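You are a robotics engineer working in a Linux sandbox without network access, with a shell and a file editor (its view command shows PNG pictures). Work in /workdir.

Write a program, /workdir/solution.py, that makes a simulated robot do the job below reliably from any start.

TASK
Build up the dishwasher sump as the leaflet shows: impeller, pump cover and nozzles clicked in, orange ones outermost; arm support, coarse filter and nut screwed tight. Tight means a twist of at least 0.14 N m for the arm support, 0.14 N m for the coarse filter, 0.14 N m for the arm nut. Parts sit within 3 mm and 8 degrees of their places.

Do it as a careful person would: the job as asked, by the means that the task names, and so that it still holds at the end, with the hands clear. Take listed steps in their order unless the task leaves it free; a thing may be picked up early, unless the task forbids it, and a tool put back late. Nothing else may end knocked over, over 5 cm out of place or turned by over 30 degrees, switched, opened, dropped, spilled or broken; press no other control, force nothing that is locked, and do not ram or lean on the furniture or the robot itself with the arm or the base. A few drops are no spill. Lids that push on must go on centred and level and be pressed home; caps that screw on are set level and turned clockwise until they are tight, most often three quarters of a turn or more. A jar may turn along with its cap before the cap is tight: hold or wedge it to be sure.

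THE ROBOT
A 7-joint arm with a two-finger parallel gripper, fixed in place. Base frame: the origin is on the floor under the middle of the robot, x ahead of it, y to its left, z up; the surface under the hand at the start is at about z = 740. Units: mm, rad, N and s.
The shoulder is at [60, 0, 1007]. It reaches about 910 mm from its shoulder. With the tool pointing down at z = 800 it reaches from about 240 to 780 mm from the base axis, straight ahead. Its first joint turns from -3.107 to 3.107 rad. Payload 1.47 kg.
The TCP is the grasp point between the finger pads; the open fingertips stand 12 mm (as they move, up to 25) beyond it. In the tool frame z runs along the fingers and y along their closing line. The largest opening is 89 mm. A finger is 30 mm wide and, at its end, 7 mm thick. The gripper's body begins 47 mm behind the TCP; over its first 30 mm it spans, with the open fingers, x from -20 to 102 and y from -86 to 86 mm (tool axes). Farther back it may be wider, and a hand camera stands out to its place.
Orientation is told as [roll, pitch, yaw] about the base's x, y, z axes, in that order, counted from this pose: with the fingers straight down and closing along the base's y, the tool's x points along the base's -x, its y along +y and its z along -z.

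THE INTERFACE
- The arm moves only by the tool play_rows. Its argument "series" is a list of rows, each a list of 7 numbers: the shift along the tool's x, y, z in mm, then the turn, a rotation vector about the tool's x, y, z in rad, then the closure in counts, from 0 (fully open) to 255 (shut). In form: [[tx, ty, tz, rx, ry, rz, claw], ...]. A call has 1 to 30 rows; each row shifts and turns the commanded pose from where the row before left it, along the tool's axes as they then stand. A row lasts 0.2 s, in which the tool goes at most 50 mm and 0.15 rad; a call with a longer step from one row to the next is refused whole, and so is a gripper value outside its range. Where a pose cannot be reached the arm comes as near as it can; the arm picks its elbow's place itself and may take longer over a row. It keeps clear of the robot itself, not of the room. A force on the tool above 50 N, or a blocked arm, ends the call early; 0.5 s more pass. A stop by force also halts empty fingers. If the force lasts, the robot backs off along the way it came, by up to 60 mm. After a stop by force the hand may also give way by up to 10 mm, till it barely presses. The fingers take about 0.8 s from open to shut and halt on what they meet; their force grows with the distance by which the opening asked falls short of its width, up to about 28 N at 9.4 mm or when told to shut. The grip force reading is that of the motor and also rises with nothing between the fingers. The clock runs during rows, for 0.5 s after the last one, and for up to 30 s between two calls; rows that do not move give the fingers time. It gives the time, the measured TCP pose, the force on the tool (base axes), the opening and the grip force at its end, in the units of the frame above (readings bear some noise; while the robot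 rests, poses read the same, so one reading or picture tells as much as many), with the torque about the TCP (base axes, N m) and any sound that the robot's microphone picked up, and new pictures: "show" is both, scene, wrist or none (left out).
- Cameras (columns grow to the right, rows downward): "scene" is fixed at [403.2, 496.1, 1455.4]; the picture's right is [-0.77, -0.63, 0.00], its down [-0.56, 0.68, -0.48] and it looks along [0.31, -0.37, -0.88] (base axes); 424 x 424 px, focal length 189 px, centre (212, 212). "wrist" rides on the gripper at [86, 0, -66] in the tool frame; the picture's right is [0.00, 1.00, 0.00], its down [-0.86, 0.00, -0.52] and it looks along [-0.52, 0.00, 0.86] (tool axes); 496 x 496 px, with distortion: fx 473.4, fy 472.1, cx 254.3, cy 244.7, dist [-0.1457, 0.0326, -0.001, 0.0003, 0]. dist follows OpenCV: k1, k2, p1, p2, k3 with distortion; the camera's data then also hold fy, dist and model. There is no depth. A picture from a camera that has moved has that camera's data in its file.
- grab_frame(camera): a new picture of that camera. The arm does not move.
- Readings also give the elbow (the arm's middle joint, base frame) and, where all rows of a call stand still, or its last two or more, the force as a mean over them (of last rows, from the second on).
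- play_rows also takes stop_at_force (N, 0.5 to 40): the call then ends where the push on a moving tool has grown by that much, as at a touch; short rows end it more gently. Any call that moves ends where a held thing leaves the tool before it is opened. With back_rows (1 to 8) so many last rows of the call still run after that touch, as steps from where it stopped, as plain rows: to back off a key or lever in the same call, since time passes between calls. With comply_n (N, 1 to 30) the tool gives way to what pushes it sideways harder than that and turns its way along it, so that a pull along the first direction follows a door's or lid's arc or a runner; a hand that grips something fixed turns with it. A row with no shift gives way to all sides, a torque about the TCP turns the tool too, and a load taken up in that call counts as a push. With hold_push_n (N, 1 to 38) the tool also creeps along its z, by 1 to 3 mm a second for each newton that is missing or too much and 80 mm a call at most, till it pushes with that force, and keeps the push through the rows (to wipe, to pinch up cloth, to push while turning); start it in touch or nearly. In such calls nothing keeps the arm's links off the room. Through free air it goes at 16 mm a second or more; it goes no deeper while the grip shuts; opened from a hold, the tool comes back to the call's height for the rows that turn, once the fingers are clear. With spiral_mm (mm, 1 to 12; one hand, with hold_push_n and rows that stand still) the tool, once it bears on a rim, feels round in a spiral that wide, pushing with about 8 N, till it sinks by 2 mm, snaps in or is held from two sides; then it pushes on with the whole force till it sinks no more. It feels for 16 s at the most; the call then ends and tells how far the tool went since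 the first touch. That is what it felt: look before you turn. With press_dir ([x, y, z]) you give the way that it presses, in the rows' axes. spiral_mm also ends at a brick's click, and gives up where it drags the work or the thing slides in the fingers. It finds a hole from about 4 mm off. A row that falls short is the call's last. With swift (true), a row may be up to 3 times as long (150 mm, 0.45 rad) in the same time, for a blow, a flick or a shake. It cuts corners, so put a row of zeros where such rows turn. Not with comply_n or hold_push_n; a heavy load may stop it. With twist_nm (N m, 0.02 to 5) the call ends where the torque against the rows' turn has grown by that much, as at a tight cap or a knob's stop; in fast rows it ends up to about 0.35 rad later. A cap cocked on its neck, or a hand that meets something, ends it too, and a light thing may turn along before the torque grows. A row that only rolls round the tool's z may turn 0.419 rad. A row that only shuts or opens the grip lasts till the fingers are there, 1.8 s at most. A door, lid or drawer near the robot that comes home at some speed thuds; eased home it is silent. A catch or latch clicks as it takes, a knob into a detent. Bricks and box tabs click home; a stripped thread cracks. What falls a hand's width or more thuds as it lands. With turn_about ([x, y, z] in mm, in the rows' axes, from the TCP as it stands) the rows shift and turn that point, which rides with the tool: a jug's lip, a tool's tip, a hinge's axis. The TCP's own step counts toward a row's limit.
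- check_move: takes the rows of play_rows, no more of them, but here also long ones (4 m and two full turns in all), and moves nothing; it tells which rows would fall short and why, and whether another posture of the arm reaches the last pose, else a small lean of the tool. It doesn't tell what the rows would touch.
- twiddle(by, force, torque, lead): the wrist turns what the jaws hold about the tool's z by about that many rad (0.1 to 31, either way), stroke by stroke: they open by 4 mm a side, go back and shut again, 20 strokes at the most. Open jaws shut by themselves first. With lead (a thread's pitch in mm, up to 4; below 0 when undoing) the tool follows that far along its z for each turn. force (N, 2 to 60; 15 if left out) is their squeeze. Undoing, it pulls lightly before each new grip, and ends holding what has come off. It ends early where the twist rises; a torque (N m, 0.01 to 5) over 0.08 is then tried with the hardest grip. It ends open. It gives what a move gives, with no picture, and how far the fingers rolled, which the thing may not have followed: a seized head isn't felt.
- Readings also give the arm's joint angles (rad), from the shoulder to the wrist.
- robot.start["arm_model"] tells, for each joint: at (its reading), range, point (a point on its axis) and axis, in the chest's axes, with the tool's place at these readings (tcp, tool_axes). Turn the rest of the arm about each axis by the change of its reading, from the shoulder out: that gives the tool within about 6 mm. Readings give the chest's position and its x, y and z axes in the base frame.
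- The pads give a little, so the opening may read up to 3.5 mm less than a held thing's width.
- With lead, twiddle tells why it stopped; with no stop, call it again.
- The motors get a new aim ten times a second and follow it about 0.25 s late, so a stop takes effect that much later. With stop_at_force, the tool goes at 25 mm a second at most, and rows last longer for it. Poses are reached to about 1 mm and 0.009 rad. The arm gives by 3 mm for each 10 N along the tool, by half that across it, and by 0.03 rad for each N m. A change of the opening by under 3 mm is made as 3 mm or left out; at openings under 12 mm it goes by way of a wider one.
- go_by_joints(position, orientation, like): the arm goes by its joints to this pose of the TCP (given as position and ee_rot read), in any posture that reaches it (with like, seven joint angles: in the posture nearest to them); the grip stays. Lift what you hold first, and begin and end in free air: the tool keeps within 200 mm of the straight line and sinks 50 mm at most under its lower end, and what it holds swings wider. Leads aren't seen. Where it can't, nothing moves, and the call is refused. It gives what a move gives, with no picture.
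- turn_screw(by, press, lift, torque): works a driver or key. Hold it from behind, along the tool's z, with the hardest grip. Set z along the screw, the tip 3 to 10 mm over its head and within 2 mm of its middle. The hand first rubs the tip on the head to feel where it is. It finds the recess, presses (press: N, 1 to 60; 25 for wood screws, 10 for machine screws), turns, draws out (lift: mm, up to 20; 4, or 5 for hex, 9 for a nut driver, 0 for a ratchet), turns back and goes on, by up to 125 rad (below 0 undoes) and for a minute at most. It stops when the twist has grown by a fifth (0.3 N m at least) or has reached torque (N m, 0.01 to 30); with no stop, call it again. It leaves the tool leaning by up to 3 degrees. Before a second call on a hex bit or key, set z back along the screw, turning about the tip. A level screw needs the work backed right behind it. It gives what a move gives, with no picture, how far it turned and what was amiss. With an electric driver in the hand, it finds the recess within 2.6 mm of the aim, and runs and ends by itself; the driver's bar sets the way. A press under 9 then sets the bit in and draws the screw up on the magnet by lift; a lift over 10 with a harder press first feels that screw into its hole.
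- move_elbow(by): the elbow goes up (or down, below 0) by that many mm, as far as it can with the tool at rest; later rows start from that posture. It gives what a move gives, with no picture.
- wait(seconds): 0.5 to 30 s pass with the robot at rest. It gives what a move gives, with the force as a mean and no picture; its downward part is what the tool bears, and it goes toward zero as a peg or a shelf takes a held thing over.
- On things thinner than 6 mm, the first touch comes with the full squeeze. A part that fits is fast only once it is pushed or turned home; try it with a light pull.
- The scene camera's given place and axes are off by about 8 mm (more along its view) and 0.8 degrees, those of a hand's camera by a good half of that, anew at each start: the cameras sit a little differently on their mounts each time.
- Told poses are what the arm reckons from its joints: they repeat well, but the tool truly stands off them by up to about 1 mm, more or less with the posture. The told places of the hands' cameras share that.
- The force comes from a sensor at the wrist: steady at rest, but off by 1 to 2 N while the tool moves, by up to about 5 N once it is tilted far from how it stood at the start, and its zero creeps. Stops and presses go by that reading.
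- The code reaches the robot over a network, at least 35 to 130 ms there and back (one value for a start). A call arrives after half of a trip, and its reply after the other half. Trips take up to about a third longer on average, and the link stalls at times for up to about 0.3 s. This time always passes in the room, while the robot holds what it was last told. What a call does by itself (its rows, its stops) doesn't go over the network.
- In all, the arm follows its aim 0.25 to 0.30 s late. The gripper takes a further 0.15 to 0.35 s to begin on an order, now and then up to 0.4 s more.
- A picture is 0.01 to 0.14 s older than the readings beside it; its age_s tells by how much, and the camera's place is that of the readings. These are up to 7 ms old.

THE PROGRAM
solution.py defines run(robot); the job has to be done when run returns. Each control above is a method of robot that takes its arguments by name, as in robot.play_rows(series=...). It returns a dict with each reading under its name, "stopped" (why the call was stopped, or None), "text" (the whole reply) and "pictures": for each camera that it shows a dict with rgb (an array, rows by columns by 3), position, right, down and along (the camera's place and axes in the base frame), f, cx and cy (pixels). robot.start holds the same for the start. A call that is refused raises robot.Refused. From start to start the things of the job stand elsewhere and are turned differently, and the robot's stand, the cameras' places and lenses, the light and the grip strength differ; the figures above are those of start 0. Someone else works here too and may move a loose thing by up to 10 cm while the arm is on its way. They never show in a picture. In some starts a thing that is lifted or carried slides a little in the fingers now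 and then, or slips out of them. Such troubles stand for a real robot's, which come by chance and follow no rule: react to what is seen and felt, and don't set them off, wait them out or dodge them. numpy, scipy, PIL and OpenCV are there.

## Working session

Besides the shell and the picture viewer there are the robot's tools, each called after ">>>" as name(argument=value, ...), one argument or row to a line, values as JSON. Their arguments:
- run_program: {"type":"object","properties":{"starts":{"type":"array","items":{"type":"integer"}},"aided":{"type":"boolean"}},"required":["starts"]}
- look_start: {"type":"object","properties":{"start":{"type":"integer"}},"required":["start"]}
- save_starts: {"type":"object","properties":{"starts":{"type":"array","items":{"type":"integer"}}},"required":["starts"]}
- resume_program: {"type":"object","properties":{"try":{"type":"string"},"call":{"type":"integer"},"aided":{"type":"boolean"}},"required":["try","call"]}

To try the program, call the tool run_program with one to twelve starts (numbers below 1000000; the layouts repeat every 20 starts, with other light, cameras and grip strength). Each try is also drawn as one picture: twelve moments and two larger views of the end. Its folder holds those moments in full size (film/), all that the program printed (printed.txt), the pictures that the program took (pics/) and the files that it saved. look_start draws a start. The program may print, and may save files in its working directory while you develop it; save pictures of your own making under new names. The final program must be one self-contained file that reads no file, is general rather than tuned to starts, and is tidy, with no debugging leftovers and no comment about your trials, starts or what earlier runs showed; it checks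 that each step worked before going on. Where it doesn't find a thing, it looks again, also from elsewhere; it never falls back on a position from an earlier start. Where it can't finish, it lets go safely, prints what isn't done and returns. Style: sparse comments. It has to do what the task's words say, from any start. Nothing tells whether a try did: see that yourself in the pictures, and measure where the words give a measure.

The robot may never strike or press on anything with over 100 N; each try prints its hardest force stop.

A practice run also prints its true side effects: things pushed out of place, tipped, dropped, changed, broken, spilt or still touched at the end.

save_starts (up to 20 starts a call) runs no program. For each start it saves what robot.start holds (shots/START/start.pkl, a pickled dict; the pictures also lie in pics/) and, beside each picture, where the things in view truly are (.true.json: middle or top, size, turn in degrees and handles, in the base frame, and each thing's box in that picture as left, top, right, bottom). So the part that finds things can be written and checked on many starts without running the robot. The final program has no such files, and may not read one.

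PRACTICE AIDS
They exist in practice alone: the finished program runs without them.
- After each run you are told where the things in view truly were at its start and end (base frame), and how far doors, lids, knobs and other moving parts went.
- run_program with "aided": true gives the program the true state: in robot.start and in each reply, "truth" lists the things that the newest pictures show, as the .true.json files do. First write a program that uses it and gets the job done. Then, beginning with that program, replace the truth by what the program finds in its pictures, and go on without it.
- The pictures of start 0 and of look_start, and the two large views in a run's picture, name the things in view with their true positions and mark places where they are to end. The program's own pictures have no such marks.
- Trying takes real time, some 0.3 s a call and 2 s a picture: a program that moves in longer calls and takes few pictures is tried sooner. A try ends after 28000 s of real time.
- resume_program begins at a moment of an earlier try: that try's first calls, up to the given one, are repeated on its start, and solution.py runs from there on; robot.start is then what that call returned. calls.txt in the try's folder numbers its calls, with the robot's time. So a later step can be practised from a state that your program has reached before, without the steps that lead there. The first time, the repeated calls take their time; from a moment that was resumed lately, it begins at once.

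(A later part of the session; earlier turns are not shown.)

>>> run_program(
  starts=[40,43,45,46],
  aided=true,
)

```text
start 40: the program ran to its end; ended at 395 s after 152 calls; force stops 0; side effects: none; picture: runs/016_start40/film.png
truly, at the start (base frame, mm): dishwasher sump middle [550.0, -7.0, 776.0], turned -88.0 degrees; diverter disc middle [748.0, -82.0, 748.0], turned -129.0 degrees; filter screen middle [578.0, 409.0, 748.0], turned 97.0 degrees; fine filter middle [672.0, -260.0, 783.0], turned 63.0 degrees; spray arm middle [385.0, 100.0, 750.0], turned -90.0 degrees; pump impeller middle [497.0, -232.0, 749.0], turned -127.0 degrees; pump cover middle [392.0, -369.0, 752.0], turned -138.0 degrees; arm support middle [507.0, -322.0, 765.0], turned 175.0 degrees; coarse filter middle [386.0, -209.0, 774.0], turned -144.0 degrees; blue nozzle middle [486.0, 167.0, 749.0], turned -113.0 degrees; blue nozzle middle [617.0, 189.0, 749.0], turned 56.0 degrees; nozzle holder middle [398.0, 365.0, 745.0], turned -90.0 degrees
truly, at the end (base frame, mm): dishwasher sump middle [550.0, -7.0, 776.0], turned -87.0 degrees; diverter disc middle [553.0, -72.0, 784.0], turned -87.0 degrees; filter screen middle [578.0, 409.0, 748.0], turned 97.0 degrees; fine filter middle [672.0, -260.0, 783.0], turned 63.0 degrees; spray arm middle [385.0, 100.0, 750.0], turned -90.0 degrees; pump impeller middle [469.0, -159.0, 749.0], turned -115.0 degrees; pump cover middle [392.0, -369.0, 752.0], turned -138.0 degrees; arm support middle [507.0, -322.0, 765.0], turned 175.0 degrees; coarse filter middle [386.0, -209.0, 774.0], turned -144.0 degrees
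Stopped, as the impeller could not be taken up. Not done: impeller, pump cover, arm support, filter screen, fine filter, coarse filter, bearing ring, spray arm, blue nozzle, blue nozzle, orange nozzle, blue nozzle, blue nozzle, orange nozzle, thrust washer, arm nut

start 43: the program ran to its end; ended at 539 s after 242 calls; force stops 0; side effects: none; picture: runs/016_start43/film.png
truly, at the start (base frame, mm): dishwasher sump middle [613.0, 159.0, 776.0], turned 92.0 degrees; diverter disc middle [466.0, 20.0, 748.0], turned 176.0 degrees; filter screen middle [585.0, 459.0, 748.0], turned -91.0 degrees; fine filter middle [738.0, -85.0, 783.0], turned 90.0 degrees; bearing ring middle [434.0, 540.0, 745.0], turned -79.0 degrees; spray arm middle [371.0, 161.0, 750.0], turned -90.0 degrees; thrust washer middle [367.0, 537.0, 744.0], turned 173.0 degrees; pump impeller middle [316.0, -79.0, 749.0], turned 133.0 degrees; pump cover middle [758.0, -242.0, 752.0], turned -57.0 degrees; arm support middle [423.0, -115.0, 765.0], turned -131.0 degrees; coarse filter middle [471.0, -350.0, 774.0], turned -160.0 degrees; blue nozzle middle [459.0, 223.0, 749.0], turned 145.0 degrees; arm nut middle [373.0, 639.0, 748.0], turned 63.0 degrees
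truly, at the end (base frame, mm): dishwasher sump middle [610.0, 158.0, 776.0], turned 92.0 degrees; filter screen middle [610.0, 158.0, 814.0], turned 92.0 degrees; fine filter middle [613.0, 87.0, 787.0], turned 91.0 degrees; bearing ring middle [434.0, 540.0, 745.0], turned -79.0 degrees; spray arm middle [371.0, 161.0, 750.0], turned -90.0 degrees; thrust washer middle [367.0, 537.0, 744.0], turned 173.0 degrees; arm support middle [608.0, 223.0, 839.0], turned 48.0 degrees; coarse filter middle [420.0, -308.0, 791.0], turned -59.0 degrees; arm nut middle [373.0, 639.0, 748.0], turned 63.0 degrees
Stopped, as the robot refused a move (it found no way there; nothing moved). Not done: coarse filter, bearing ring, spray arm, blue nozzle, blue nozzle, orange nozzle, blue nozzle, blue nozzle, orange nozzle, thrust washer, arm nut

start 45: the program ran to its end; ended at 835 s after 368 calls; force stops 0; side effects: none; picture: runs/016_start45/film.png
truly, at the start (base frame, mm): dishwasher sump middle [537.0, 66.0, 776.0], turned -81.0 degrees; check valve middle [613.0, -154.0, 752.0], turned -86.0 degrees; diverter disc middle [429.0, -190.0, 748.0], turned 166.0 degrees; filter screen middle [582.0, 405.0, 748.0], turned -92.0 degrees; fine filter middle [602.0, -334.0, 783.0], turned -74.0 degrees; bearing ring middle [309.0, 325.0, 745.0], turned -148.0 degrees; spray arm middle [377.0, 110.0, 750.0], turned -89.0 degrees; pump impeller middle [516.0, -169.0, 749.0], turned -97.0 degrees; pump cover middle [312.0, -169.0, 752.0], turned 149.0 degrees; arm support middle [699.0, -205.0, 765.0], turned -156.0 degrees; coarse filter middle [442.0, -349.0, 774.0], turned 141.0 degrees
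truly, at the end (base frame, mm): dishwasher sump middle [537.0, 66.0, 776.0], turned -81.0 degrees; filter screen middle [537.0, 67.0, 814.0], turned -81.0 degrees; fine filter middle [526.0, 136.0, 787.0], turned -36.0 degrees; spray arm middle [547.0, 2.0, 866.0], turned 92.0 degrees; arm support middle [547.0, 2.0, 839.0], turned -36.0 degrees; coarse filter middle [526.0, 136.0, 799.0], turned -36.0 degrees; blue nozzle middle [522.0, 284.0, 750.0], turned 62.0 degrees; orange nozzle middle [452.0, 384.0, 749.0], turned -102.0 degrees; nozzle holder middle [398.0, 365.0, 745.0], turned -90.0 degrees; sump leaflet middle [805.0, 321.0, 873.0], turned -85.0 degrees
Stopped, as the blue nozzle did not click in. Not done: blue nozzle, orange nozzle, blue nozzle, blue nozzle, orange nozzle, thrust washer, arm nut

start 46: the program ran to its end; ended at 769 s after 384 calls; force stops 0; side effects: none; picture: runs/016_start46/film.png
truly, at the start (base frame, mm): dishwasher sump middle [580.0, 2.0, 776.0], turned -92.0 degrees; diverter disc middle [365.0, -388.0, 748.0], turned -61.0 degrees; filter screen middle [570.0, 310.0, 748.0], turned -90.0 degrees; fine filter middle [666.0, -439.0, 783.0], turned 163.0 degrees; bearing ring middle [301.0, 413.0, 745.0], turned 26.0 degrees; spray arm middle [412.0, -61.0, 750.0], turned -94.0 degrees; thrust washer middle [420.0, 412.0, 744.0], turned -16.0 degrees; pump impeller middle [519.0, -458.0, 749.0], turned 173.0 degrees; pump cover middle [766.0, -307.0, 752.0], turned -144.0 degrees; arm support middle [593.0, -220.0, 765.0], turned -164.0 degrees; coarse filter middle [480.0, -325.0, 791.0], turned -91.0 degrees; orange nozzle middle [343.0, 480.0, 749.0], turned -85.0 degrees; blue nozzle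 middle [381.0, 180.0, 749.0], turned 137.0 degrees; blue nozzle middle [321.0, 193.0, 749.0], turned 47.0 degrees; blue nozzle middle [323.0, 298.0, 749.0], turned 95.0 degrees; blue nozzle middle [551.0, 491.0, 749.0], turned -66.0 degrees
truly, at the end (base frame, mm): dishwasher sump middle [579.0, 2.0, 776.0], turned -92.0 degrees; filter screen middle [579.0, 1.0, 814.0], turned -92.0 degrees; spray arm middle [577.0, -63.0, 866.0], turned -92.0 degrees; blue nozzle middle [479.0, -242.0, 749.0], turned 45.0 degrees
Stopped, as a move was stopped in row 1: the held thing left the tool; the commanded pose is now the measured one. Not done: blue nozzle, blue nozzle, orange nozzle, blue nozzle, blue nozzle, orange nozzle, thrust washer, arm nut
```

```bash
cd /workdir/runs; for s in 40 43 45 46; do echo == $s; grep -n -E "TROUBLE|LOST|search|=== STEP|missing|unwind" 016_start$s/log.txt | cut -c1-200; done
```

```text
== 40
26:[9 21] unwind [ 2.05 -0.5  -1.81  1.52 -0.67  0.99  0.38]
63:[22 69] missing []
64:[22 69] === STEP 0 diverter disc after call 22 cpu 22
92:[36 108] === STEP 1 check valve after call 36 cpu 23
127:[54 144] === STEP 2 impeller after call 54 cpu 24
140:[58 152] search impeller None [ 496.54 -230.63  748.45] [ 468.21 -157.94  748.45]
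153:[62 163] search impeller None [ 468.21 -157.94  748.45] [ 468.34 -157.94  748.45]
166:[66 173] search impeller None [ 468.34 -157.94  748.45] [ 468.29 -158.05  748.45]
179:[70 184] search impeller None [ 468.29 -158.05  748.45] [ 468.29 -157.85  748.45]
192:[74 194] search impeller None [ 468.29 -157.85  748.45] [ 468.04 -157.83  748.45]
199:[76 199] TROUBLE the impeller could not be taken up
206:[78 204] search impeller None [ 468.04 -157.83  748.45] [ 468.25 -158.1   748.45]
219:[82 214] search impeller None [ 468.25 -158.1   748.45] [ 468.24 -157.93  748.45]
232:[86 225] search impeller None [ 468.24 -157.93  748.45] [ 468.22 -158.18  748.45]
245:[90 235] search impeller None [ 468.22 -158.18  748.45] [ 468.15 -157.86  748.45]
258:[94 245] search impeller None [ 468.15 -157.86  748.45] [ 468.09 -158.02  748.45]
271:[98 256] search impeller None [ 468.09 -158.02  748.45] [ 468.25 -158.21  748.45]
278:[100 261] TROUBLE the impeller could not be taken up
285:[102 266] search impeller None [ 468.25 -158.21  748.45] [ 468.24 -158.02  748.45]
298:[106 276] search impeller None [ 468.24 -158.02  748.45] [ 468.11 -157.99  748.45]
311:[110 287] search impeller None [ 468.11 -157.99  748.45] [ 468.29 -158.07  748.45]
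318:[112 292] unwind [ 1.76 -0.26 -2.13  2.34 -0.34  0.69 -1.16]
327:[116 304] search impeller None [ 468.29 -158.07  748.45] [ 468.24 -158.    748.45]
340:[120 314] search impeller None [ 468.24 -158.    748.45] [ 468.27 -157.85  748.45]
353:[124 324] search impeller None [ 468.27 -157.85  748.45] [ 468.21 -157.82  748.45]
360:[126 330] TROUBLE the impeller could not be taken up
367:[128 334] search impeller None [ 468.21 -157.82  748.45] [ 468.18 -158.16  748.45]
380:[132 345] search impeller None [ 468.18 -158.16  748.45] [ 468.25 -157.97  748.45]
393:[136 355] search impeller None [ 468.25 -157.97  748.45] [ 468.19 -158.15  748.45]
406:[140 365] search impeller None [ 468.19 -158.15  748.45] [ 468.19 -158.12  748.45]
419:[144 376] search impeller None [ 468.19 -158.12  748.45] [ 468.23 -157.92  748.45]
432:[148 386] search impeller None [ 468.23 -157.92  748.45] [ 468.43 -157.91  748.45]
439:[150 391] TROUBLE the impeller could not be taken up
== 43
26:[9 22] unwind [ 2.02 -0.59 -1.7   1.51 -0.81  1.06  0.45]
63:[22 69] missing []
64:[22 69] === STEP 0 diverter disc after call 22 cpu 22
100:[41 119] === STEP 1 check valve after call 41 cpu 23
135:[59 154] === STEP 2 impeller after call 59 cpu 25
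174:[81 193] === STEP 3 pump cover after call 81 cpu 26
230:[113 270] === STEP 4 arm support after call 113 cpu 28
321:[165 389] === STEP 5 filter screen after call 165 cpu 33
334:[172 405] unwind [ 0.65  1.02  0.14  0.96 -0.13  1.17 -0.78]
358:[184 432] === STEP 6 fine filter after call 184 cpu 35
386:[198 458] === STEP 7 coarse filter after call 198 cpu 36
399:[202 469] search coarse filter None [ 470.24 -351.27  773.3 ] [ 519.64 -402.31  773.3 ]
430:[217 498] unwind [-1.97  0.84  0.94  2.95 -0.17 -1.13 -0.83]
432:[218 501] TROUBLE the robot refused a move (it found no way there; nothing moved)
445:[225 514] unwind [-0.4   0.72 -0.55  1.32 -2.77 -1.2   0.07]
447:[226 519] TROUBLE the robot refused a move (it found no way there; nothing moved)
450:[228 521] unwind [-0.62  0.64 -0.2   0.86 -3.02 -1.65  0.27]
452:[229 525] TROUBLE the robot refused a move (it found no way there; nothing moved)
455:[231 527] unwind [-0.62  0.64 -0.2   0.86 -3.02 -1.66  0.27]
457:[232 530] TROUBLE the robot refused a move (it found no way there; nothing moved)
460:[234 533] unwind [-0.62  0.64 -0.2   0.85 -3.02 -1.67  0.27]
== 45
61:[21 71] missing []
62:[21 71] === STEP 0 diverter disc after call 21 cpu 20
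97:[39 115] === STEP 1 check valve after call 39 cpu 21
132:[57 150] === STEP 2 impeller after call 57 cpu 23
164:[75 180] === STEP 3 pump cover after call 75 cpu 24
196:[93 212] === STEP 4 arm support after call 93 cpu 24
287:[145 330] === STEP 5 filter screen after call 145 cpu 29
322:[163 376] === STEP 6 fine filter after call 163 cpu 30
350:[177 406] === STEP 7 coarse filter after call 177 cpu 31
431:[222 498] === STEP 8 bearing ring after call 222 cpu 36
459:[236 524] === STEP 9 spray arm after call 236 cpu 36
487:[250 556] === STEP 10 blue nozzle after call 250 cpu 38
524:[268 590] === STEP 11 blue nozzle after call 268 cpu 39
554:[285 639] TROUBLE the blue nozzle did not click in
602:[311 701] TROUBLE the blue nozzle did not click in
644:[335 760] TROUBLE the blue nozzle did not click in
686:[359 821] TROUBLE the blue nozzle did not click in
== 46
60:[20 64] missing []
61:[20 64] === STEP 0 diverter disc after call 20 cpu 23
96:[38 114] === STEP 1 check valve after call 38 cpu 24
132:[57 153] === STEP 2 impeller after call 57 cpu 25
164:[75 186] === STEP 3 pump cover after call 75 cpu 26
218:[105 240] === STEP 4 arm support after call 105 cpu 29
311:[159 362] === STEP 5 filter screen after call 159 cpu 34
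339:[173 393] === STEP 6 fine filter after call 173 cpu 35
389:[199 440] === STEP 7 coarse filter after call 199 cpu 38
450:[233 510] === STEP 8 bearing ring after call 233 cpu 39
485:[251 547] === STEP 9 spray arm after call 251 cpu 40
513:[265 572] === STEP 10 blue nozzle after call 265 cpu 42
527:[270 586] search blue nozzle None [380.17 178.76 748.95] [400.36 110.66 748.95]
548:[278 599] TROUBLE the spray arm is not where it should be
553:[281 605] TROUBLE a move was stopped in row 12: the held thing left the tool; the commanded pose is now the measured one
555:[282 606] LOST blue nozzle [ 497.51 -241.33  911.95]
562:[284 610] search blue nozzle None [ 497.51 -241.33  911.95] [ 490.43 -201.92  748.95]
681:[348 717] TROUBLE the blue nozzle could not be taken up
744:[381 765] TROUBLE a move was stopped in row 1: the held thing left the tool; the commanded pose is now the measured one
746:[382 766] LOST blue nozzle [ 477.08 -240.99  759.52]
```

```bash
cd /workdir/runs; sed -n '/=== STEP 2/,$p' 016_start40/log.txt | cut -c1-260 | head -90
```

```text
[54 144] === STEP 2 impeller after call 54 cpu 24
[54 144] route impeller [ 496.54 -230.63  748.45] Hold(width=14, low=9.5, high=17, across=None) 0.0 1.4221988176132592 None
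[55 145]    . play_ {'series': 1} p [603.8, -1.5, 855.0] F [ 0.1  0.2 -0.3] T [-0.03, 0.04, -0.01] w 28.5   
[55 145] way 3 884.8486911419236 [-0.2   0.41  0.23  1.84 -0.13  0.95  0.05]
[56 148]    . play_ {'series': 11, 'show': 'wrist'} p [496.7, -230.1, 819.1] F [ 0.2  0.  -0.4] T [-0.03, 0.02, -0.01] w 28.5   
[56 148] landed [0.16 0.53 0.14]
[56 148] measure #15 impeller share 0.09 moved [ 7.12 -1.6   0.  ] tool [7.12 1.6  0.  ] rot [0. 0. 0.] ERR [ 31.66 -64.23  -0.55] tilt 0.0/0.0 yaw 0.0/-115.0
[56 148] way 2 1022.7158305152226 [-0.54  0.29  0.06  2.13 -0.03  0.72 -0.46]
[57 150]    . play_ {'series': 8, 'show': 'wrist'} p [432.3, -242.4, 1022.5] F [-0.2 -0.1  0.3] T [0.04, -0.04, 0.03] w 28.5   
[57 150] landed [-0.11  0.09 -0.22]
[57 150] way 2 1022.7158305152226 [-0.63 -0.43  0.05  2.46  0.04  0.65 -0.03]
[58 152]    . play_ {'series': 4, 'show': 'wrist'} p [470.0, -170.7, 1022.5] F [-0.   0.4 -0.3] T [-0.04, -0.05, -0.01] w 28.5   
[58 152] landed [-0.21  0.26 -0.22]
[58 152] search impeller None [ 496.54 -230.63  748.45] [ 468.21 -157.94  748.45]
[58 152] route impeller [ 468.21 -157.94  748.45] Hold(width=14, low=9.5, high=17, across=None) 0.0 4.836949907471878 None
[59 154]    . play_ {'series': 1} p [469.9, -171.0, 1022.7] F [-0.2 -0.  -0.4] T [-0.01, -0.01, 0.0] w 21.3   
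[59 154] way 3 1022.7158305152226 [-0.52 -0.43  0.11  2.46  0.08  0.66 -0.06]
[60 158]    . play_ {'series': 19, 'show': 'wrist'} p [468.2, -157.4, 818.6] F [ 0.3 -0.1 -0.6] T [-0.03, -0.02, 0.0] w 21.3   
[60 158] landed [-0.01  0.54 -0.36]
[60 158] measure #16 impeller share 0.00 moved [0. 0. 0.] tool [0. 0. 0.] rot [0. 0. 0.] ERR [-0.79  1.06 -0.55] tilt 0.0/0.0 yaw 0.0/-115.0
[60 158] way 2 1022.7158305152226 [-0.29  0.14 -0.08  2.35  0.02  0.65 -1.43]
[61 161]    . play_ {'series': 14, 'show': 'wrist'} p [405.5, -176.1, 1022.5] F [-0.3 -0.2 -0.3] T [-0.01, -0.05, 0.01] w 21.3   
[61 161] landed [-0.42  0.47 -0.22]
[61 161] way 2 1022.7158305152226 [-0.54 -0.65  0.06  2.62  0.06  0.72 -0.04]
[62 163]    . play_ {'series': 4, 'show': 'wrist'} p [434.0, -101.7, 1022.3] F [ 0.1  0.3 -0.1] T [0.03, 0.02, 0.02] w 21.3   
[62 163] landed [-0.7   0.52 -0.42]
[62 163] search impeller None [ 468.21 -157.94  748.45] [ 468.34 -157.94  748.45]
[62 163] route impeller [ 468.34 -157.94  748.45] Hold(width=14, low=9.5, high=17, across=None) 0.0 6.98309748998726 None
[63 164]    . play_ {'series': 1} p [434.0, -101.9, 1022.4] F [-0.1 -0.3 -0.2] T [0.01, -0.04, 0.01] w 21.3   
[63 164] way 3 1022.7158305152225 [-0.39 -0.65  0.12  2.62  0.11  0.72 -0.08]
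[64 168]    . play_ {'series': 18, 'show': 'wrist'} p [468.2, -157.3, 818.3] F [ 0.3 -0.3 -0.7] T [0.02, 0.0, -0.01] w 21.3   
[64 168] landed [-0.14  0.64 -0.66]
[64 168] measure #17 impeller share 0.00 moved [0. 0. 0.] tool [0. 0. 0.] rot [0. 0. 0.] ERR [-0.66  1.06 -0.55] tilt 0.0/0.0 yaw 0.0/-115.0
[64 168] way 2 1022.7158305152226 [-0.21  0.14 -0.16  2.35  0.04  0.66 -1.45]
[65 172]    . play_ {'series': 14, 'show': 'wrist'} p [405.4, -176.0, 1022.0] F [-0.2 -0.2 -0.3] T [-0.01, -0.03, 0.01] w 21.3   
[65 172] landed [-0.65  0.57 -0.72]
[65 172] way 2 1022.7158305152226 [-0.47 -0.64  0.    2.62 -0.    0.72  0.  ]
[66 173]    . play_ {'series': 4, 'show': 'wrist'} p [434.1, -101.6, 1022.0] F [-0.   0.1 -0.2] T [0.01, -0.03, 0.01] w 21.3   
[66 173] landed [-0.73  0.62 -0.72]
[66 173] search impeller None [ 468.34 -157.94  748.45] [ 468.29 -158.05  748.45]
[66 173] route impeller [ 468.29 -158.05  748.45] Hold(width=14, low=9.5, high=17, across=None) 0.0 8.72781748286705 None
[67 174]    . play_ {'series': 1} p [434.0, -101.9, 1022.0] F [-0.1 -0.2 -0.4] T [0.0, -0.05, 0.02] w 21.3   
[67 174] way 3 1022.7158305152226 [-0.33 -0.65  0.06  2.62  0.05  0.72 -0.04]
[68 179]    . play_ {'series': 18, 'show': 'wrist'} p [467.5, -157.7, 818.6] F [ 0.4 -0.2 -0.6] T [0.04, -0.03, 0.0] w 21.3   
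[68 179] landed [-0.79  0.35 -0.36]
[68 179] measure #18 impeller share 0.00 moved [0. 0. 0.] tool [0. 0. 0.] rot [0. 0. 0.] ERR [-0.71  0.95 -0.55] tilt 0.0/0.0 yaw 0.0/-115.0
[68 179] way 2 1022.7158305152226 [-0.13  0.14 -0.24  2.35  0.05  0.65 -1.46]
[69 182]    . play_ {'series': 14, 'show': 'wrist'} p [405.0, -175.9, 1021.4] F [-0.3 -0.1 -0.1] T [0.03, -0.03, 0.02] w 21.3   
[69 182] landed [-1.    0.77 -1.32]
[69 182] way 2 1022.7158305152226 [-0.39 -0.65 -0.07  2.62 -0.07  0.72  0.05]
[70 184]    . play_ {'series': 4, 'show': 'wrist'} p [434.6, -102.5, 1023.6] F [ 0.1  0.2 -0.2] T [0.03, -0.07, 0.02] w 21.3   
[70 184] landed [-0.19 -0.17  0.88]
[70 184] search impeller None [ 468.29 -158.05  748.45] [ 468.29 -157.85  748.45]
[70 184] route impeller [ 468.29 -157.85  748.45] Hold(width=14, low=9.5, high=17, across=None) 0.0 11.09802698973464 None
[71 185]    . play_ {'series': 1} p [434.5, -102.7, 1023.6] F [-0.1 -0.3 -0.1] T [0.08, -0.04, 0.04] w 21.3   
[71 185] way 3 1022.7158305152227 [-0.26 -0.64 -0.01  2.61 -0.01  0.73  0.01]
[72 189]    . play_ {'series': 18, 'show': 'wrist'} p [468.3, -158.4, 819.7] F [ 0.4 -0.1 -0.8] T [0.02, -0.03, 0.01] w 21.3   
[72 189] landed [ 0.01 -0.55  0.74]
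[72 189] measure #19 impeller share 0.00 moved [0. 0. 0.] tool [0. 0. 0.] rot [0. 0. 0.] ERR [-0.71  1.15 -0.55] tilt 0.0/0.0 yaw 0.0/-115.0
[72 189] way 2 1022.7158305152226 [-0.05  0.14 -0.32  2.35  0.07  0.66 -1.47]
[73 192]    . play_ {'series': 14, 'show': 'wrist'} p [405.5, -176.6, 1023.3] F [-0.2 -0.2 -0.2] T [0.04, -0.04, 0.02] w 21.3   
[73 192] landed [-0.51 -0.1   0.58]
[73 192] way 2 1022.7158305152226 [-0.34 -0.65 -0.13  2.61 -0.12  0.73  0.09]
[74 194]    . play_ {'series': 4, 'show': 'wrist'} p [435.0, -102.1, 1023.0] F [ 0.2  0.  -0.1] T [0.05, 0.0, 0.03] w 21.3   
[74 194] landed [0.23 0.05 0.28]
[74 194] search impeller None [ 468.29 -157.85  748.45] [ 468.04 -157.83  748.45]
[74 194] route impeller [ 468.04 -157.83  748.45] Hold(width=14, low=9.5, high=17, across=None) 0.0 12.867629558450032 None
[75 195]    . play_ {'series': 1} p [434.9, -102.3, 1023.0] F [-0.1 -0.6 -0.1] T [0.06, -0.04, 0.04] w 21.3   
[75 195] way 3 1022.7158305152226 [-0.2  -0.64 -0.06  2.61 -0.07  0.73  0.05]
[76 199]    . play_ {'series': 18, 'show': 'wrist'} p [468.2, -158.4, 819.3] F [ 0.3 -0.3 -0.5] T [0.03, -0.02, 0.0] w 21.3   
[76 199] landed [ 0.16 -0.57  0.34]
[76 199] measure #20 impeller share 0.00 moved [0. 0. 0.] tool [0. 0. 0.] rot [0. 0. 0.] ERR [-0.96  1.17 -0.55] tilt 0.0/0.0 yaw 0.0/-115.0
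[76 199] TROUBLE the impeller could not be taken up
[76 199] way 2 1022.7158305152226 [ 0.02  0.15 -0.39  2.35  0.09  0.66 -1.49]
[77 203]    . play_ {'series': 14, 'show': 'wrist'} p [405.2, -176.9, 1022.9] F [-0.3 -0.3 -0.3] T [0.02, -0.03, 0.02] w 21.3   
[77 203] landed [-0.56 -0.44  0.18]
[77 203] way 2 1022.7158305152226 [-0.29 -0.65 -0.16  2.61 -0.17  0.73  0.13]
[78 204]    . play_ {'series': 4, 'show': 'wrist'} p [434.5, -102.3, 1022.7] F [ 0.2 -0.  -0.2] T [0.04, 0.0, 0.03] w 21.3   
[78 204] landed [-0.03 -0.18 -0.02]
[78 204] search impeller None [ 468.04 -157.83  748.45] [ 468.25 -158.1   748.45]
[78 204] route impeller [ 468.25 -158.1   748.45] Hold(width=14, low=9.5, high=17, across=None) 0.0 14.605803193411068 None
[79 205]    . play_ {'series': 1} p [434.4, -102.5, 1022.8] F [-0.1 -0.4 -0.3] T [0.02, -0.04, 0.03] w 21.3   
[79 205] way 3 1022.7158305152224 [-0.15 -0.64 -0.1   2.61 -0.11  0.73  0.08]
[80 210]    . play_ {'series': 18, 'show': 'wrist'} p [467.5, -158.3, 818.8] F [ 0.4 -0.4 -0.5] T [0.0, 0.03, 0.0] w 21.3   
[80 210] landed [-0.75 -0.2  -0.16]
[80 210] measure #21 impeller share 0.00 moved [0. 0. 0.] tool [0. 0. 0.] rot [0. 0. 0.] ERR [-0.75  0.9  -0.55] tilt 0.0/0.0 yaw 0.0/-115.0
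[80 210] way 2 1022.7158305152226 [ 0.08  0.15 -0.45  2.35  0.1   0.66 -1.49]
[81 213]    . play_ {'series': 14, 'show': 'wrist'} p [405.1, -176.7, 1022.8] F [ 0.  -0.5 -0.1] T [0.08, -0.01, 0.03] w 21.3   
[81 213] landed [-0.86  0.01  0.08]
[81 213] way 2 1022.7158305152226 [-0.23 -0.66 -0.22  2.61 -0.23  0.74  0.18]
```

```bash
cd /workdir/runs; sed -n '/=== STEP 2/,/=== STEP 5/p' 016_start45/log.txt | cut -c1-230 | grep -v -E "landed|way [0-9]"
```

```text
[57 150] === STEP 2 impeller after call 57 cpu 23
[57 150] route impeller [ 515.5  -168.2   748.11] Hold(width=14, low=9.5, high=17, across=None) 0.0 1.4064412466502392 None
[58 152]    . play_ {'series': 1} p [584.7, 74.8, 853.2] F [ 0.2  0.1 -0. ] T [0.01, 0.02, 0.01] w 28.4   
[59 154]    . play_ {'series': 11, 'show': 'wrist'} p [515.2, -168.8, 818.1] F [ 0.6 -0.3 -0.3] T [0.04, 0.06, 0.01] w 28.4   
[59 154] measure #17 impeller share 0.66 moved [-0.22  0.15  0.  ] tool [-0.25 -0.08  0.  ] rot [0. 0. 0.] ERR [-0.72  0.95 -0.89] tilt 0.0/0.0 yaw 0.0/-97.0
[60 155]    . play_ {'series': 1} p [514.7, -168.3, 804.3] F [0.2 0.  0. ] T [0.0, 0.03, 0.01] w 28.4   
[61 158]    . play_ {'series': 6, 'stop_at_force': 9} p [515.1, -168.7, 773.0] F [ 0.  -0.2  0.1] T [0.02, -0.01, 0.01] w 28.4   
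[62 159]    . play_ {'series': 1} p [515.2, -168.7, 773.2] F [ 0.1 -0.3  0.5] T [0.02, 0.03, 0.01] w 13.9   
[63 160]    . play_ {'series': 1, 'show': 'wrist'} p [515.2, -168.7, 773.2] F [ 0.3 -0.4  0.7] T [0.02, 0.03, 0.0] w 13.9   
[63 160] closed #18 impeller share 0.71 moved [0.07 0.4  0.  ] tool [-0.04 -0.4   0.  ] rot [0. 0. 0.] ERR [-0.86  0.75 -0.89] tilt 0.1/0.0 yaw 0.0/-98.0
[64 161]    . play_ {'series': 3} p [514.9, -168.6, 812.4] F [-0.1 -0.3  0.1] T [0.02, -0.01, 0.01] w 13.9   
[65 164]    . play_ {'series': 13, 'show': 'wrist'} p [487.2, 58.3, 844.9] F [ 0.5 -0.1 -0.5] T [0.02, -0.01, 0.0] w 13.9   
[65 164] still #19 impeller share 0.64 moved [ 0.48 -0.01  0.  ] tool [ 0.48 -0.05  0.  ] rot [0. 0. 0.] ERR [-0.4   0.37 -1.18] tilt 0.1/0.0 yaw 8.7/-89.0
[65 164] slid #20 impeller share 0.65 moved [ 0.34  0.02 -0.17] tool [ 0.34 -0.05  0.17] rot [ 0.   -0.42 -0.  ] ERR [-0.54  0.39 -1.36] tilt 0.4/0.0 yaw 8.7/-89.0
[65 164] base #21 sump share 0.80 moved [-0.14  0.06  0.  ] tool [-0.15 -0.04 -0.  ] rot [-0.    0.    0.07] ERR [-0.27 -0.48 -0.34] tilt 0.0/0.0 yaw -81.3/-81.0
[66 166]    . play_ {'series': 2} p [487.1, 58.4, 826.0] F [-0.3 -0.2  0.1] T [0.03, -0.03, 0.01] w 13.9   
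[67 168]    . play_ {'series': 8, 'stop_at_force': 4} p [487.5, 58.9, 810.4] F [ 0.  -0.1  0.9] T [0.01, 0.05, 0.01] w 13.9 STOP in row 7: the force on the tool chang  
[67 168] contact [ 0.6   0.06 -0.1 ]
[68 169]    . play_ {'series': 3} p [487.5, 58.9, 810.5] F [0.  0.  0.7] T [0.01, 0.04, 0.0] w 13.9   
[69 170]    . play_ {'series': 24, 'stop_at_force': 7} p [487.5, 58.9, 810.4] F [-0.3 -0.2  0.8] T [0.02, 0.03, 0.0] w 13.9 STOP in row 4: the force on the tool chang  
[70 172]    . play_ {'series': 24, 'stop_at_force': 11} p [487.6, 59.0, 810.4] F [-0.2  0.   1.4] T [-0.02, 0.05, 0.01] w 13.9 STOP in row 5: the force on the tool chang  
[71 174]    . play_ {'series': 24, 'stop_at_force': 15} p [487.6, 59.1, 810.4] F [-0.5  0.1  1.4] T [-0.02, 0.04, 0.01] w 13.9 STOP in row 7: the force on the tool chang  
[72 176]    . play_ {'series': 24, 'stop_at_force': 20} p [487.0, 58.8, 809.1] F [-0.4  0.4 -1. ] T [-0.07, 0.03, -0.02] w 13.9 STOP in row 10: the force on the tool chan {'heard': 'snap'} 
[72 176] in [ 0.09 -0.08 -0.3 ]
[73 178]    . play_ {'series': 1} p [487.6, 58.8, 809.9] F [-0.   0.1 -0.6] T [0.01, 0.02, 0.01] w 22.9   
[74 179]    . play_ {'series': 4} p [487.9, 58.5, 855.5] F [-0.1  0.1  0. ] T [-0.02, -0.02, 0.01] w 22.9   
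[75 180]    . play_ {'series': 1, 'show': 'wrist'} p [488.0, 58.5, 855.3] F [-0.  -0.1  0.2] T [0.03, -0.01, 0.0] w 22.9   
[75 180] seated #22 impeller share 0.70 moved [-0.18  0.14 -0.13] tool [-0.2  -0.12  0.13] rot [0. 0. 0.] ERR [ 0.12  0.07 -0.82] tilt 0.0/0.0 yaw 8.7/-89.0
[75 180] === STEP 3 pump cover after call 75 cpu 24
[75 180] route pump cover [ 311.83 -168.44  751.61] Hold(width=46.8, low=8.5, high=23, across=None) 0.0 0.9074663294480909 None
[76 181]    . play_ {'series': 1} p [488.0, 58.5, 855.2] F [-0.  -0.1  0.1] T [0.02, 0.0, 0.0] w 60.9   
[77 184]    . play_ {'series': 12, 'show': 'wrist'} p [311.6, -169.3, 815.7] F [ 0.4 -0.5 -0.4] T [0.03, 0.0, 0.0] w 60.9   
[77 184] measure #23 pump cover share 0.74 moved [-0.1   0.46  0.  ] tool [-0.31 -0.34  0.  ] rot [0. 0. 0.] ERR [-0.27  1.02 -0.39] tilt 0.0/0.0 yaw 0.0/149.0
[78 185]    . play_ {'series': 1} p [312.6, -168.5, 801.2] F [ 0.2 -0.1  0. ] T [0.01, 0.04, 0.01] w 60.9   
[79 188]    . play_ {'series': 6, 'stop_at_force': 9} p [312.5, -168.3, 770.5] F [0.4 0.2 0.1] T [-0.02, 0.04, 0.01] w 60.9   
[80 189]    . play_ {'series': 1} p [312.5, -168.3, 770.6] F [0.3 0.2 0.3] T [-0.02, 0.03, 0.01] w 46.7   
[81 190]    . play_ {'series': 1, 'show': 'wrist'} p [312.5, -168.3, 770.6] F [0.3 0.2 0.3] T [-0.02, 0.04, 0.01] w 46.7   
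[81 190] closed #24 pump cover share 0.62 moved [0.27 0.35 0.  ] tool [ 0.06 -0.44  0.  ] rot [0. 0. 0.] ERR [ 0.07  0.49 -1.38] tilt 0.0/0.0 yaw -0.0/148.0
[82 191]    . play_ {'series': 3} p [312.7, -168.6, 810.3] F [ 0.5 -0.1 -0.1] T [0.01, 0.07, 0.0] w 46.7   
[83 195]    . play_ {'series': 15, 'show': 'wrist'} p [488.3, 58.7, 850.8] F [ 0.5 -0.  -0.5] T [0.01, 0.0, 0.01] w 46.7   
[83 195] still #25 pump cover share 0.55 moved [-0.08 -0.02 -0.  ] tool [-0.08  0.    0.  ] rot [0. 0. 0.] ERR [-0.58 -0.34 -1.19] tilt 0.2/0.0 yaw 38.9/-173.0
[83 195] slid #26 pump cover share 0.57 moved [-0.34 -0.06 -0.23] tool [-0.35  0.01  0.23] rot [ 0.   -0.44 -0.  ] ERR [-0.83 -0.39 -1.42] tilt 0.4/0.0 yaw 38.9/-173.0
[83 195] base #27 sump share 0.77 moved [-0.19  0.1   0.  ] tool [-0.17 -0.12  0.  ] rot [ 0.   -0.   -0.02] ERR [-0.46 -0.38 -0.34] tilt 0.0/0.0 yaw -81.2/-81.0
[84 196]    . play_ {'series': 2} p [488.2, 58.4, 831.3] F [0.3 0.  0. ] T [0.0, 0.04, 0.01] w 46.7   
[85 198]    . play_ {'series': 9, 'stop_at_force': 4} p [488.2, 58.9, 807.9] F [-0.3  0.1  0.8] T [-0.02, 0.01, 0.01] w 46.7 STOP in row 8: the force on the tool chang  
[85 198] contact [ 0.22 -0.11 -0.  ]
[86 200]    . play_ {'series': 3} p [488.2, 58.9, 807.9] F [-0.3 -0.   0.6] T [-0.01, 0.0, 0.01] w 46.7   
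[87 201]    . play_ {'series': 24, 'stop_at_force': 7} p [488.2, 59.0, 807.9] F [-0.2  0.   0.7] T [0.0, 0.02, 0.0] w 46.7 STOP in row 5: the force on the tool chang  
[88 203]    . play_ {'series': 24, 'stop_at_force': 11} p [488.2, 59.0, 807.9] F [-0.2  0.   1.2] T [-0.01, 0.03, 0.0] w 46.7 STOP in row 7: the force on the tool chang  
[89 205]    . play_ {'series': 24, 'stop_at_force': 15} p [488.2, 59.0, 807.8] F [-0.7 -0.2  1.2] T [0.02, -0.01, 0.0] w 46.7 STOP in row 8: the force on the tool chang  
[90 208]    . play_ {'series': 24, 'stop_at_force': 20} p [488.3, 59.1, 805.2] F [0.  0.  0.9] T [-0.02, 0.08, 0.0] w 46.7 STOP in row 12: the force on the tool chan {'heard': 'snap'} 
[90 208] in [ 0.41 -0.09 -1.6 ]
[91 210]    . play_ {'series': 1} p [488.4, 59.0, 805.1] F [0.1 0.2 0.2] T [-0.01, -0.02, 0.01] w 55.7   
[92 211]    . play_ {'series': 3} p [488.2, 58.2, 850.0] F [ 0.  -0.2  0. ] T [0.03, 0.02, 0.01] w 56.0   
[93 212]    . play_ {'series': 1, 'show': 'wrist'} p [488.2, 58.3, 850.0] F [ 0.1 -0.1 -0. ] T [0.05, 0.02, 0.0] w 56.0   
[93 212] seated #28 pump cover share 0.67 moved [ 0.52 -0.01  0.42] tool [ 0.51  0.08 -0.42] rot [0. 0. 0.] ERR [ 0.64 -0.   -0.77] tilt 0.0/0.0 yaw 38.8/-173.0
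[93 212] === STEP 4 arm support after call 93 cpu 24
[93 212] route arm support [ 699.16 -204.8   764.09] Hold(width=30, low=22, high=62, across=None) 80.0 1.7844550992071777 [ 679.46 -176.15  739.16]
[94 216]    . play_ {'series': 1} p [488.2, 58.3, 850.0] F [ 0.1 -0.  -0. ] T [0.01, 0.03, 0.0] w 44.1   
[95 222]    . play_ {'series': 27, 'show': 'wrist'} p [661.3, -200.7, 825.9] F [ 0.5 -0.1  0.2] T [-0.01, 0.06, -0.01] w 44.1   
[95 222] measure #29 arm support share 0.68 moved [0.58 0.72 0.  ] tool [-0.73  0.49  0.3 ] rot [0.07 0.03 0.12] ERR [ 0.74  0.92 -0.91] tilt 110.8/111.0 yaw 23.5/-156.0
[96 223]    . play_ {'series': 1} p [671.1, -199.2, 817.1] F [ 0.4 -0.2  0.1] T [0.03, 0.03, 0.01] w 43.5   
[97 226]    . play_ {'series': 7, 'stop_at_force': 9} p [693.3, -200.7, 784.1] F [ 0.6 -0.1  0.4] T [0.0, 0.08, 0.0] w 44.1   
[98 227]    . play_ {'series': 1} p [693.3, -200.7, 784.1] F [ 0.6 -0.1  0.5] T [-0.01, 0.09, 0.0] w 29.6   
[99 228]    . play_ {'series': 1, 'show': 'wrist'} p [693.3, -200.7, 784.1] F [ 0.7 -0.2  0.6] T [-0.02, 0.09, -0.01] w 29.6   
[99 228] closed #30 arm support share 0.43 moved [ 0.18 -0.    0.  ] tool [-0.14 -0.05  0.1 ] rot [0. 0. 0.] ERR [ 0.86  0.09 -0.96] tilt 110.8/111.0 yaw 23.5/-158.0
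[100 229]    . play_ {'series': 3} p [693.5, -199.7, 825.4] F [ 0.8  0.2 -0.5] T [-0.03, 0.1, -0.02] w 29.6   
[101 236]    . play_ {'series': 30, 'show': 'wrist'} p [659.3, -181.3, 829.3] F [ 1.3 -0.4  0.4] T [-0.05, 0.18, 0.07] w 29.6   
[101 236] still #31 arm support share 0.47 moved [-0.29  0.47 -0.89] tool [-0.91 -0.53  0.  ] rot [0. 0. 0.] ERR [ 1.39  0.62 -1.69] tilt 0.3/0.0 yaw -0.1/-180.0
[101 236] slid #32 arm support share 0.50 moved [-0.06  0.54 -0.79] tool [-0.77 -0.53  0.22] rot [ 0.    0.55 -0.  ] ERR [ 1.63  0.68 -1.59] tilt 0.7/0.0 yaw -0.1/-180.0
[102 237]    . play_ {'series': 1} p [660.2, -182.2, 806.8] F [ 1.  -0.1  0.2] T [-0.04, 0.15, 0.06] w 29.6   
[103 239]    . play_ {'series': 8, 'stop_at_force': 3} p [660.5, -182.1, 793.3] F [ 1.2 -0.3  1. ] T [-0.02, 0.15, 0.07] w 29.6 STOP in row 7: the force on the tool chang  
[103 239] put down [ 1.38  0.02 -0.47]
[104 240]    . play_ {'series': 1} p [660.4, -182.1, 793.3] F [ 1.1 -0.3  1.1] T [-0.05, 0.16, 0.07] w 40.9   
[105 241]    . play_ {'series': 4} p [608.6, -195.6, 802.7] F [ 1.2 -0.3  1. ] T [-0.04, 0.14, 0.08] w 40.9   
[105 241] route arm support [ 679.46 -176.15  795.81] Hold(width=30, low=22, high=62, across=None) 0.0 1.0338710908029656 None
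[106 243]    . play_ {'series': 1} p [608.2, -195.7, 802.5] F [ 1.  -0.3  1. ] T [-0.04, 0.15, 0.06] w 44.7   
[107 247]    . play_ {'series': 16, 'show': 'wrist'} p [679.0, -176.4, 891.6] F [-0.1 -0.  -0. ] T [0.06, 0.02, 0.0] w 44.7   
[107 247] measure #33 arm support share 0.65 moved [ 0.18 -0.57  0.  ] tool [0.32 0.5  0.  ] rot [0. 0. 0.] ERR [ 0.64  0.28 -0.19] tilt 0.0/0.0 yaw 0.0/-180.0
[108 248]    . play_ {'series': 1} p [678.7, -176.8, 877.6] F [ 0.   0.1 -0.1] T [-0.02, 0.01, 0.01] w 44.7   
[109 251]    . play_ {'series': 9, 'stop_at_force': 9} p [678.9, -177.3, 813.4] F [ 0.2 -0.2 -0.1] T [0.03, 0.07, 0.0] w 44.7   
[110 253]    . play_ {'series': 1} p [678.9, -177.2, 813.5] F [ 0.2 -0.1  0.1] T [0.02, 0.07, 0.0] w 29.6   
[111 254]    . play_ {'series': 1, 'show': 'wrist'} p [678.9, -177.2, 813.5] F [0.2 0.  0.1] T [0.03, 0.06, 0.0] w 29.6   
[111 254] closed #34 arm support share 0.59 moved [-0.25  0.53  0.  ] tool [-0.38 -0.45 -0.  ] rot [0. 0. 0.] ERR [ 0.22  0.18 -0.19] tilt 0.0/0.0 yaw -0.0/-180.0
[112 255]    . play_ {'series': 3} p [678.2, -177.4, 852.5] F [ 0.2 -0.3 -0.9] T [0.04, 0.03, 0.01] w 29.6   
[113 261]    . play_ {'series': 25, 'show': 'wrist'} p [546.1, 2.0, 891.5] F [ 0.4 -0.2 -1. ] T [0.02, 0.01, 0.0] w 29.6   
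[113 261] still #35 arm support share 0.48 moved [ 0.93 -0.91  0.  ] tool [-1.29  0.16 -0.  ] rot [0. 0. 0.] ERR [ 0.73 -0.47 -1.18] tilt 0.2/0.0 yaw 143.8/-36.0
[113 261] slid #36 arm support share 0.48 moved [ 0.9  -0.86 -0.03] tool [-1.23  0.16  0.04] rot [ 0.   -0.12  0.  ] ERR [ 0.69 -0.42 -1.22] tilt 0.3/0.0 yaw 143.8/-36.0
[113 261] base #37 sump share 0.80 moved [ 0.25 -0.23  0.  ] tool [-0.34  0.05  0.  ] rot [-0.   0.  -0.1] ERR [-0.21 -0.62 -0.34] tilt 0.0/0.0 yaw -81.2/-81.0
[114 262]    . play_ {'series': 2} p [545.3, 2.3, 872.9] F [ 0.1 -0.1 -0.7] T [0.02, 0.02, 0.0] w 29.6   
[115 264]    . play_ {'series': 7, 'stop_at_force': 4} p [545.9, 2.4, 862.2] F [ 0.3 -0.2  0.3] T [-0.02, 0.05, -0.02] w 29.6 STOP in row 5: the force on the tool chang  
[115 264] contact [-0.23 -0.32 -0.1 ]
[116 265]    . play_ {'series': 3} p [545.9, 2.4, 862.2] F [ 1.9 -0.8 -0.4] T [-0.02, 0.08, 0.01] w 29.6   
[117 266]    . play_ {'series': 2} p [545.9, 2.4, 862.2] F [ 2.6 -1.2 -0.6] T [-0.03, 0.08, 0.01] w 29.6   
[118 272]    . play_ {'series': 29, 'twist_nm': 0.12} p [546.5, 2.3, 861.1] F [-2.3  1.3  1.2] T [0.0, -0.02, 0.03] w 29.6   
[118 272] screw -0.042 [-1.22  0.02  4.8 ] 0.019999999999999997
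[119 279]    . play_ {'series': 29, 'twist_nm': 0.12} p [546.1, 2.0, 860.1] F [ 3.4  2.7 -3.4] T [0.07, 0.01, 0.04] w 29.6   
[119 279] screw 2.159 [-0.1   0.88  3.8 ] 0.03
[120 280]    . play_ {'series': 4, 'twist_nm': 0.12} p [546.1, 2.0, 859.9] F [ 2.7  2.3 -2.8] T [0.05, 0.03, 0.03] w 29.6   
[120 280] screw 2.384 [0.25 0.79 3.61] 0.019999999999999997
[121 282]    . play_ {'series': 1} p [546.1, 2.0, 859.9] F [ 0.3  0.1 -0.1] T [0.03, 0.03, 0.0] w 40.9   
[122 283]    . play_ {'series': 1} p [545.3, 1.2, 862.1] F [ 0.4 -0.3 -0.1] T [0.04, 0.06, 0.0] w 40.9   
[123 286]    . play_ {'series': 13} p [544.8, 1.6, 862.2] F [0.6 0.2 0.2] T [-0.03, 0.08, 0.0] w 40.9   
[124 287]    . play_ {'series': 2} p [547.3, 3.4, 859.5] F [ 0.1 -0.3 -0.1] T [0.05, 0.02, 0.01] w 40.9   
[125 288]    . play_ {'series': 1} p [546.0, 3.1, 859.8] F [-1.6 -0.4  0.6] T [0.04, 0.07, 0.01] w 29.6   
[126 295]    . play_ {'series': 29, 'twist_nm': 0.12} p [546.8, 1.9, 858.4] F [-4.8  0.8  3.8] T [0.21, 0.17, 0.03] w 29.6   
[126 295] screw 0.464 [-0.81 -1.1   2.21] 0.019999999999999997
[127 300]    . play_ {'series': 25, 'twist_nm': 0.12} p [545.7, 1.8, 857.4] F [-2.2  1.7  0.3] T [0.17, 0.19, 0.04] w 29.6   
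[127 300] screw 2.3 [-1.9   0.66  1.21] 0.03
[128 301]    . play_ {'series': 2, 'twist_nm': 0.12} p [545.7, 1.9, 857.3] F [-2.1  0.7  0.2] T [0.22, 0.21, 0.03] w 29.6   
[128 301] screw 2.396 [-1.76  0.77  1.11] 0.019999999999999997
[129 302]    . play_ {'series': 1} p [546.2, 0.8, 856.7] F [-0.5  0.1  0. ] T [0.03, 0.06, 0.0] w 40.9   
[130 303]    . play_ {'series': 1} p [546.2, 0.7, 858.9] F [ 0.3 -0.1  0. ] T [0.02, 0.05, 0.0] w 40.9   
[131 307]    . play_ {'series': 13} p [545.8, 0.6, 858.9] F [ 0.  -0.1  0. ] T [0.02, 0.0, 0.0] w 40.9   
[132 308]    . play_ {'series': 2} p [547.4, 3.3, 857.4] F [ 0.3 -0.2  0. ] T [0.04, 0.06, 0.0] w 40.9   
[133 309]    . play_ {'series': 1} p [546.0, 3.3, 857.4] F [-1.4 -0.3  0.8] T [0.05, 0.08, 0.0] w 29.9   
[134 315]    . play_ {'series': 29, 'twist_nm': 0.12} p [546.9, 1.9, 856.4] F [-2.3  0.4  3.3] T [0.14, 0.14, 0.03] w 29.9   
[134 315] screw 0.485 [0.51 0.51 0.11] 0.019999999999999997
[135 318]    . play_ {'series': 24, 'twist_nm': 0.12} p [546.3, 1.3, 855.8] F [0.  0.4 0.1] T [0.02, 0.06, -0.18] w 29.9 STOP in row 12: the torque grew by the amount asked; the commanded pose is now the measured one  
[135 318] screw 1.325 [ 0.31 -0.97 -0.49] -0.19
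[136 320]    . play_ {'series': 2} p [546.3, 1.3, 855.8] F [-2.  -0.5  4.6] T [0.06, 0.09, 0.19] w 29.9   
[136 320] tighten 1.349 [ 0.3  -0.92 -0.49] 0.18
[137 320]    . play_ {'series': 2} p [546.3, 1.3, 855.8] F [-2.1 -0.5  4.6] T [0.05, 0.09, 0.22] w 29.9   
[137 320] tighten 1.386 [ 0.22 -0.95 -0.49] 0.21
[138 322]    . play_ {'series': 2} p [546.3, 1.3, 855.7] F [-2.1 -0.8  4.1] T [0.07, 0.08, 0.24] w 29.9   
[138 322] tighten 1.424 [ 0.29 -0.98 -0.59] 0.22999999999999998
[139 322]    . play_ {'series': 2} p [546.2, 1.3, 855.7] F [-2.3 -1.   4.1] T [0.07, 0.05, 0.25] w 29.9   
[139 322] tighten 1.459 [ 0.19 -1.01 -0.59] 0.24
[140 324]    . play_ {'series': 2} p [546.2, 1.3, 855.7] F [-2.1 -0.8  3.9] T [0.03, 0.06, 0.25] w 29.9   
[140 324] tighten 1.501 [ 0.18 -1.04 -0.59] 0.24
[141 324]    . play_ {'series': 2} p [546.2, 1.3, 855.7] F [-1.9 -0.6  4.4] T [0.05, 0.1, 0.25] w 29.9   
[141 324] tighten 1.541 [ 0.17 -1.07 -0.59] 0.24
[142 326]    . play_ {'series': 2} p [546.1, 1.2, 855.6] F [-2.2 -0.6  4.3] T [0.05, 0.05, 0.46] w 29.9   
[142 326] tighten 1.574 [ 0.06 -1.2  -0.69] 0.45
[142 326] in [ 0.06 -1.2  -0.69]
[143 327]    . play_ {'series': 1} p [546.1, 1.2, 855.6] F [-0.2 -0.2  0.2] T [0.05, 0.0, 0.0] w 38.9   
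[144 329]    . play_ {'series': 6} p [546.7, 1.0, 933.7] F [ 0.4 -0.2  0.1] T [0.04, 0.05, -0.01] w 38.9   
[145 330]    . play_ {'series': 1, 'show': 'wrist'} p [546.7, 1.0, 933.3] F [ 0.3 -0.3  0.1] T [0.05, 0.04, 0.0] w 38.9   
[145 330] seated #38 arm support share 0.65 moved [-0.09  0.31 -0.62] tool [-0.29  0.15  0.62] rot [0. 0. 0.] ERR [-0.31  0.47 -1.  ] tilt 0.0/0.0 yaw 142.4/-36.0
[145 330] === STEP 5 filter screen after call 145 cpu 29
```

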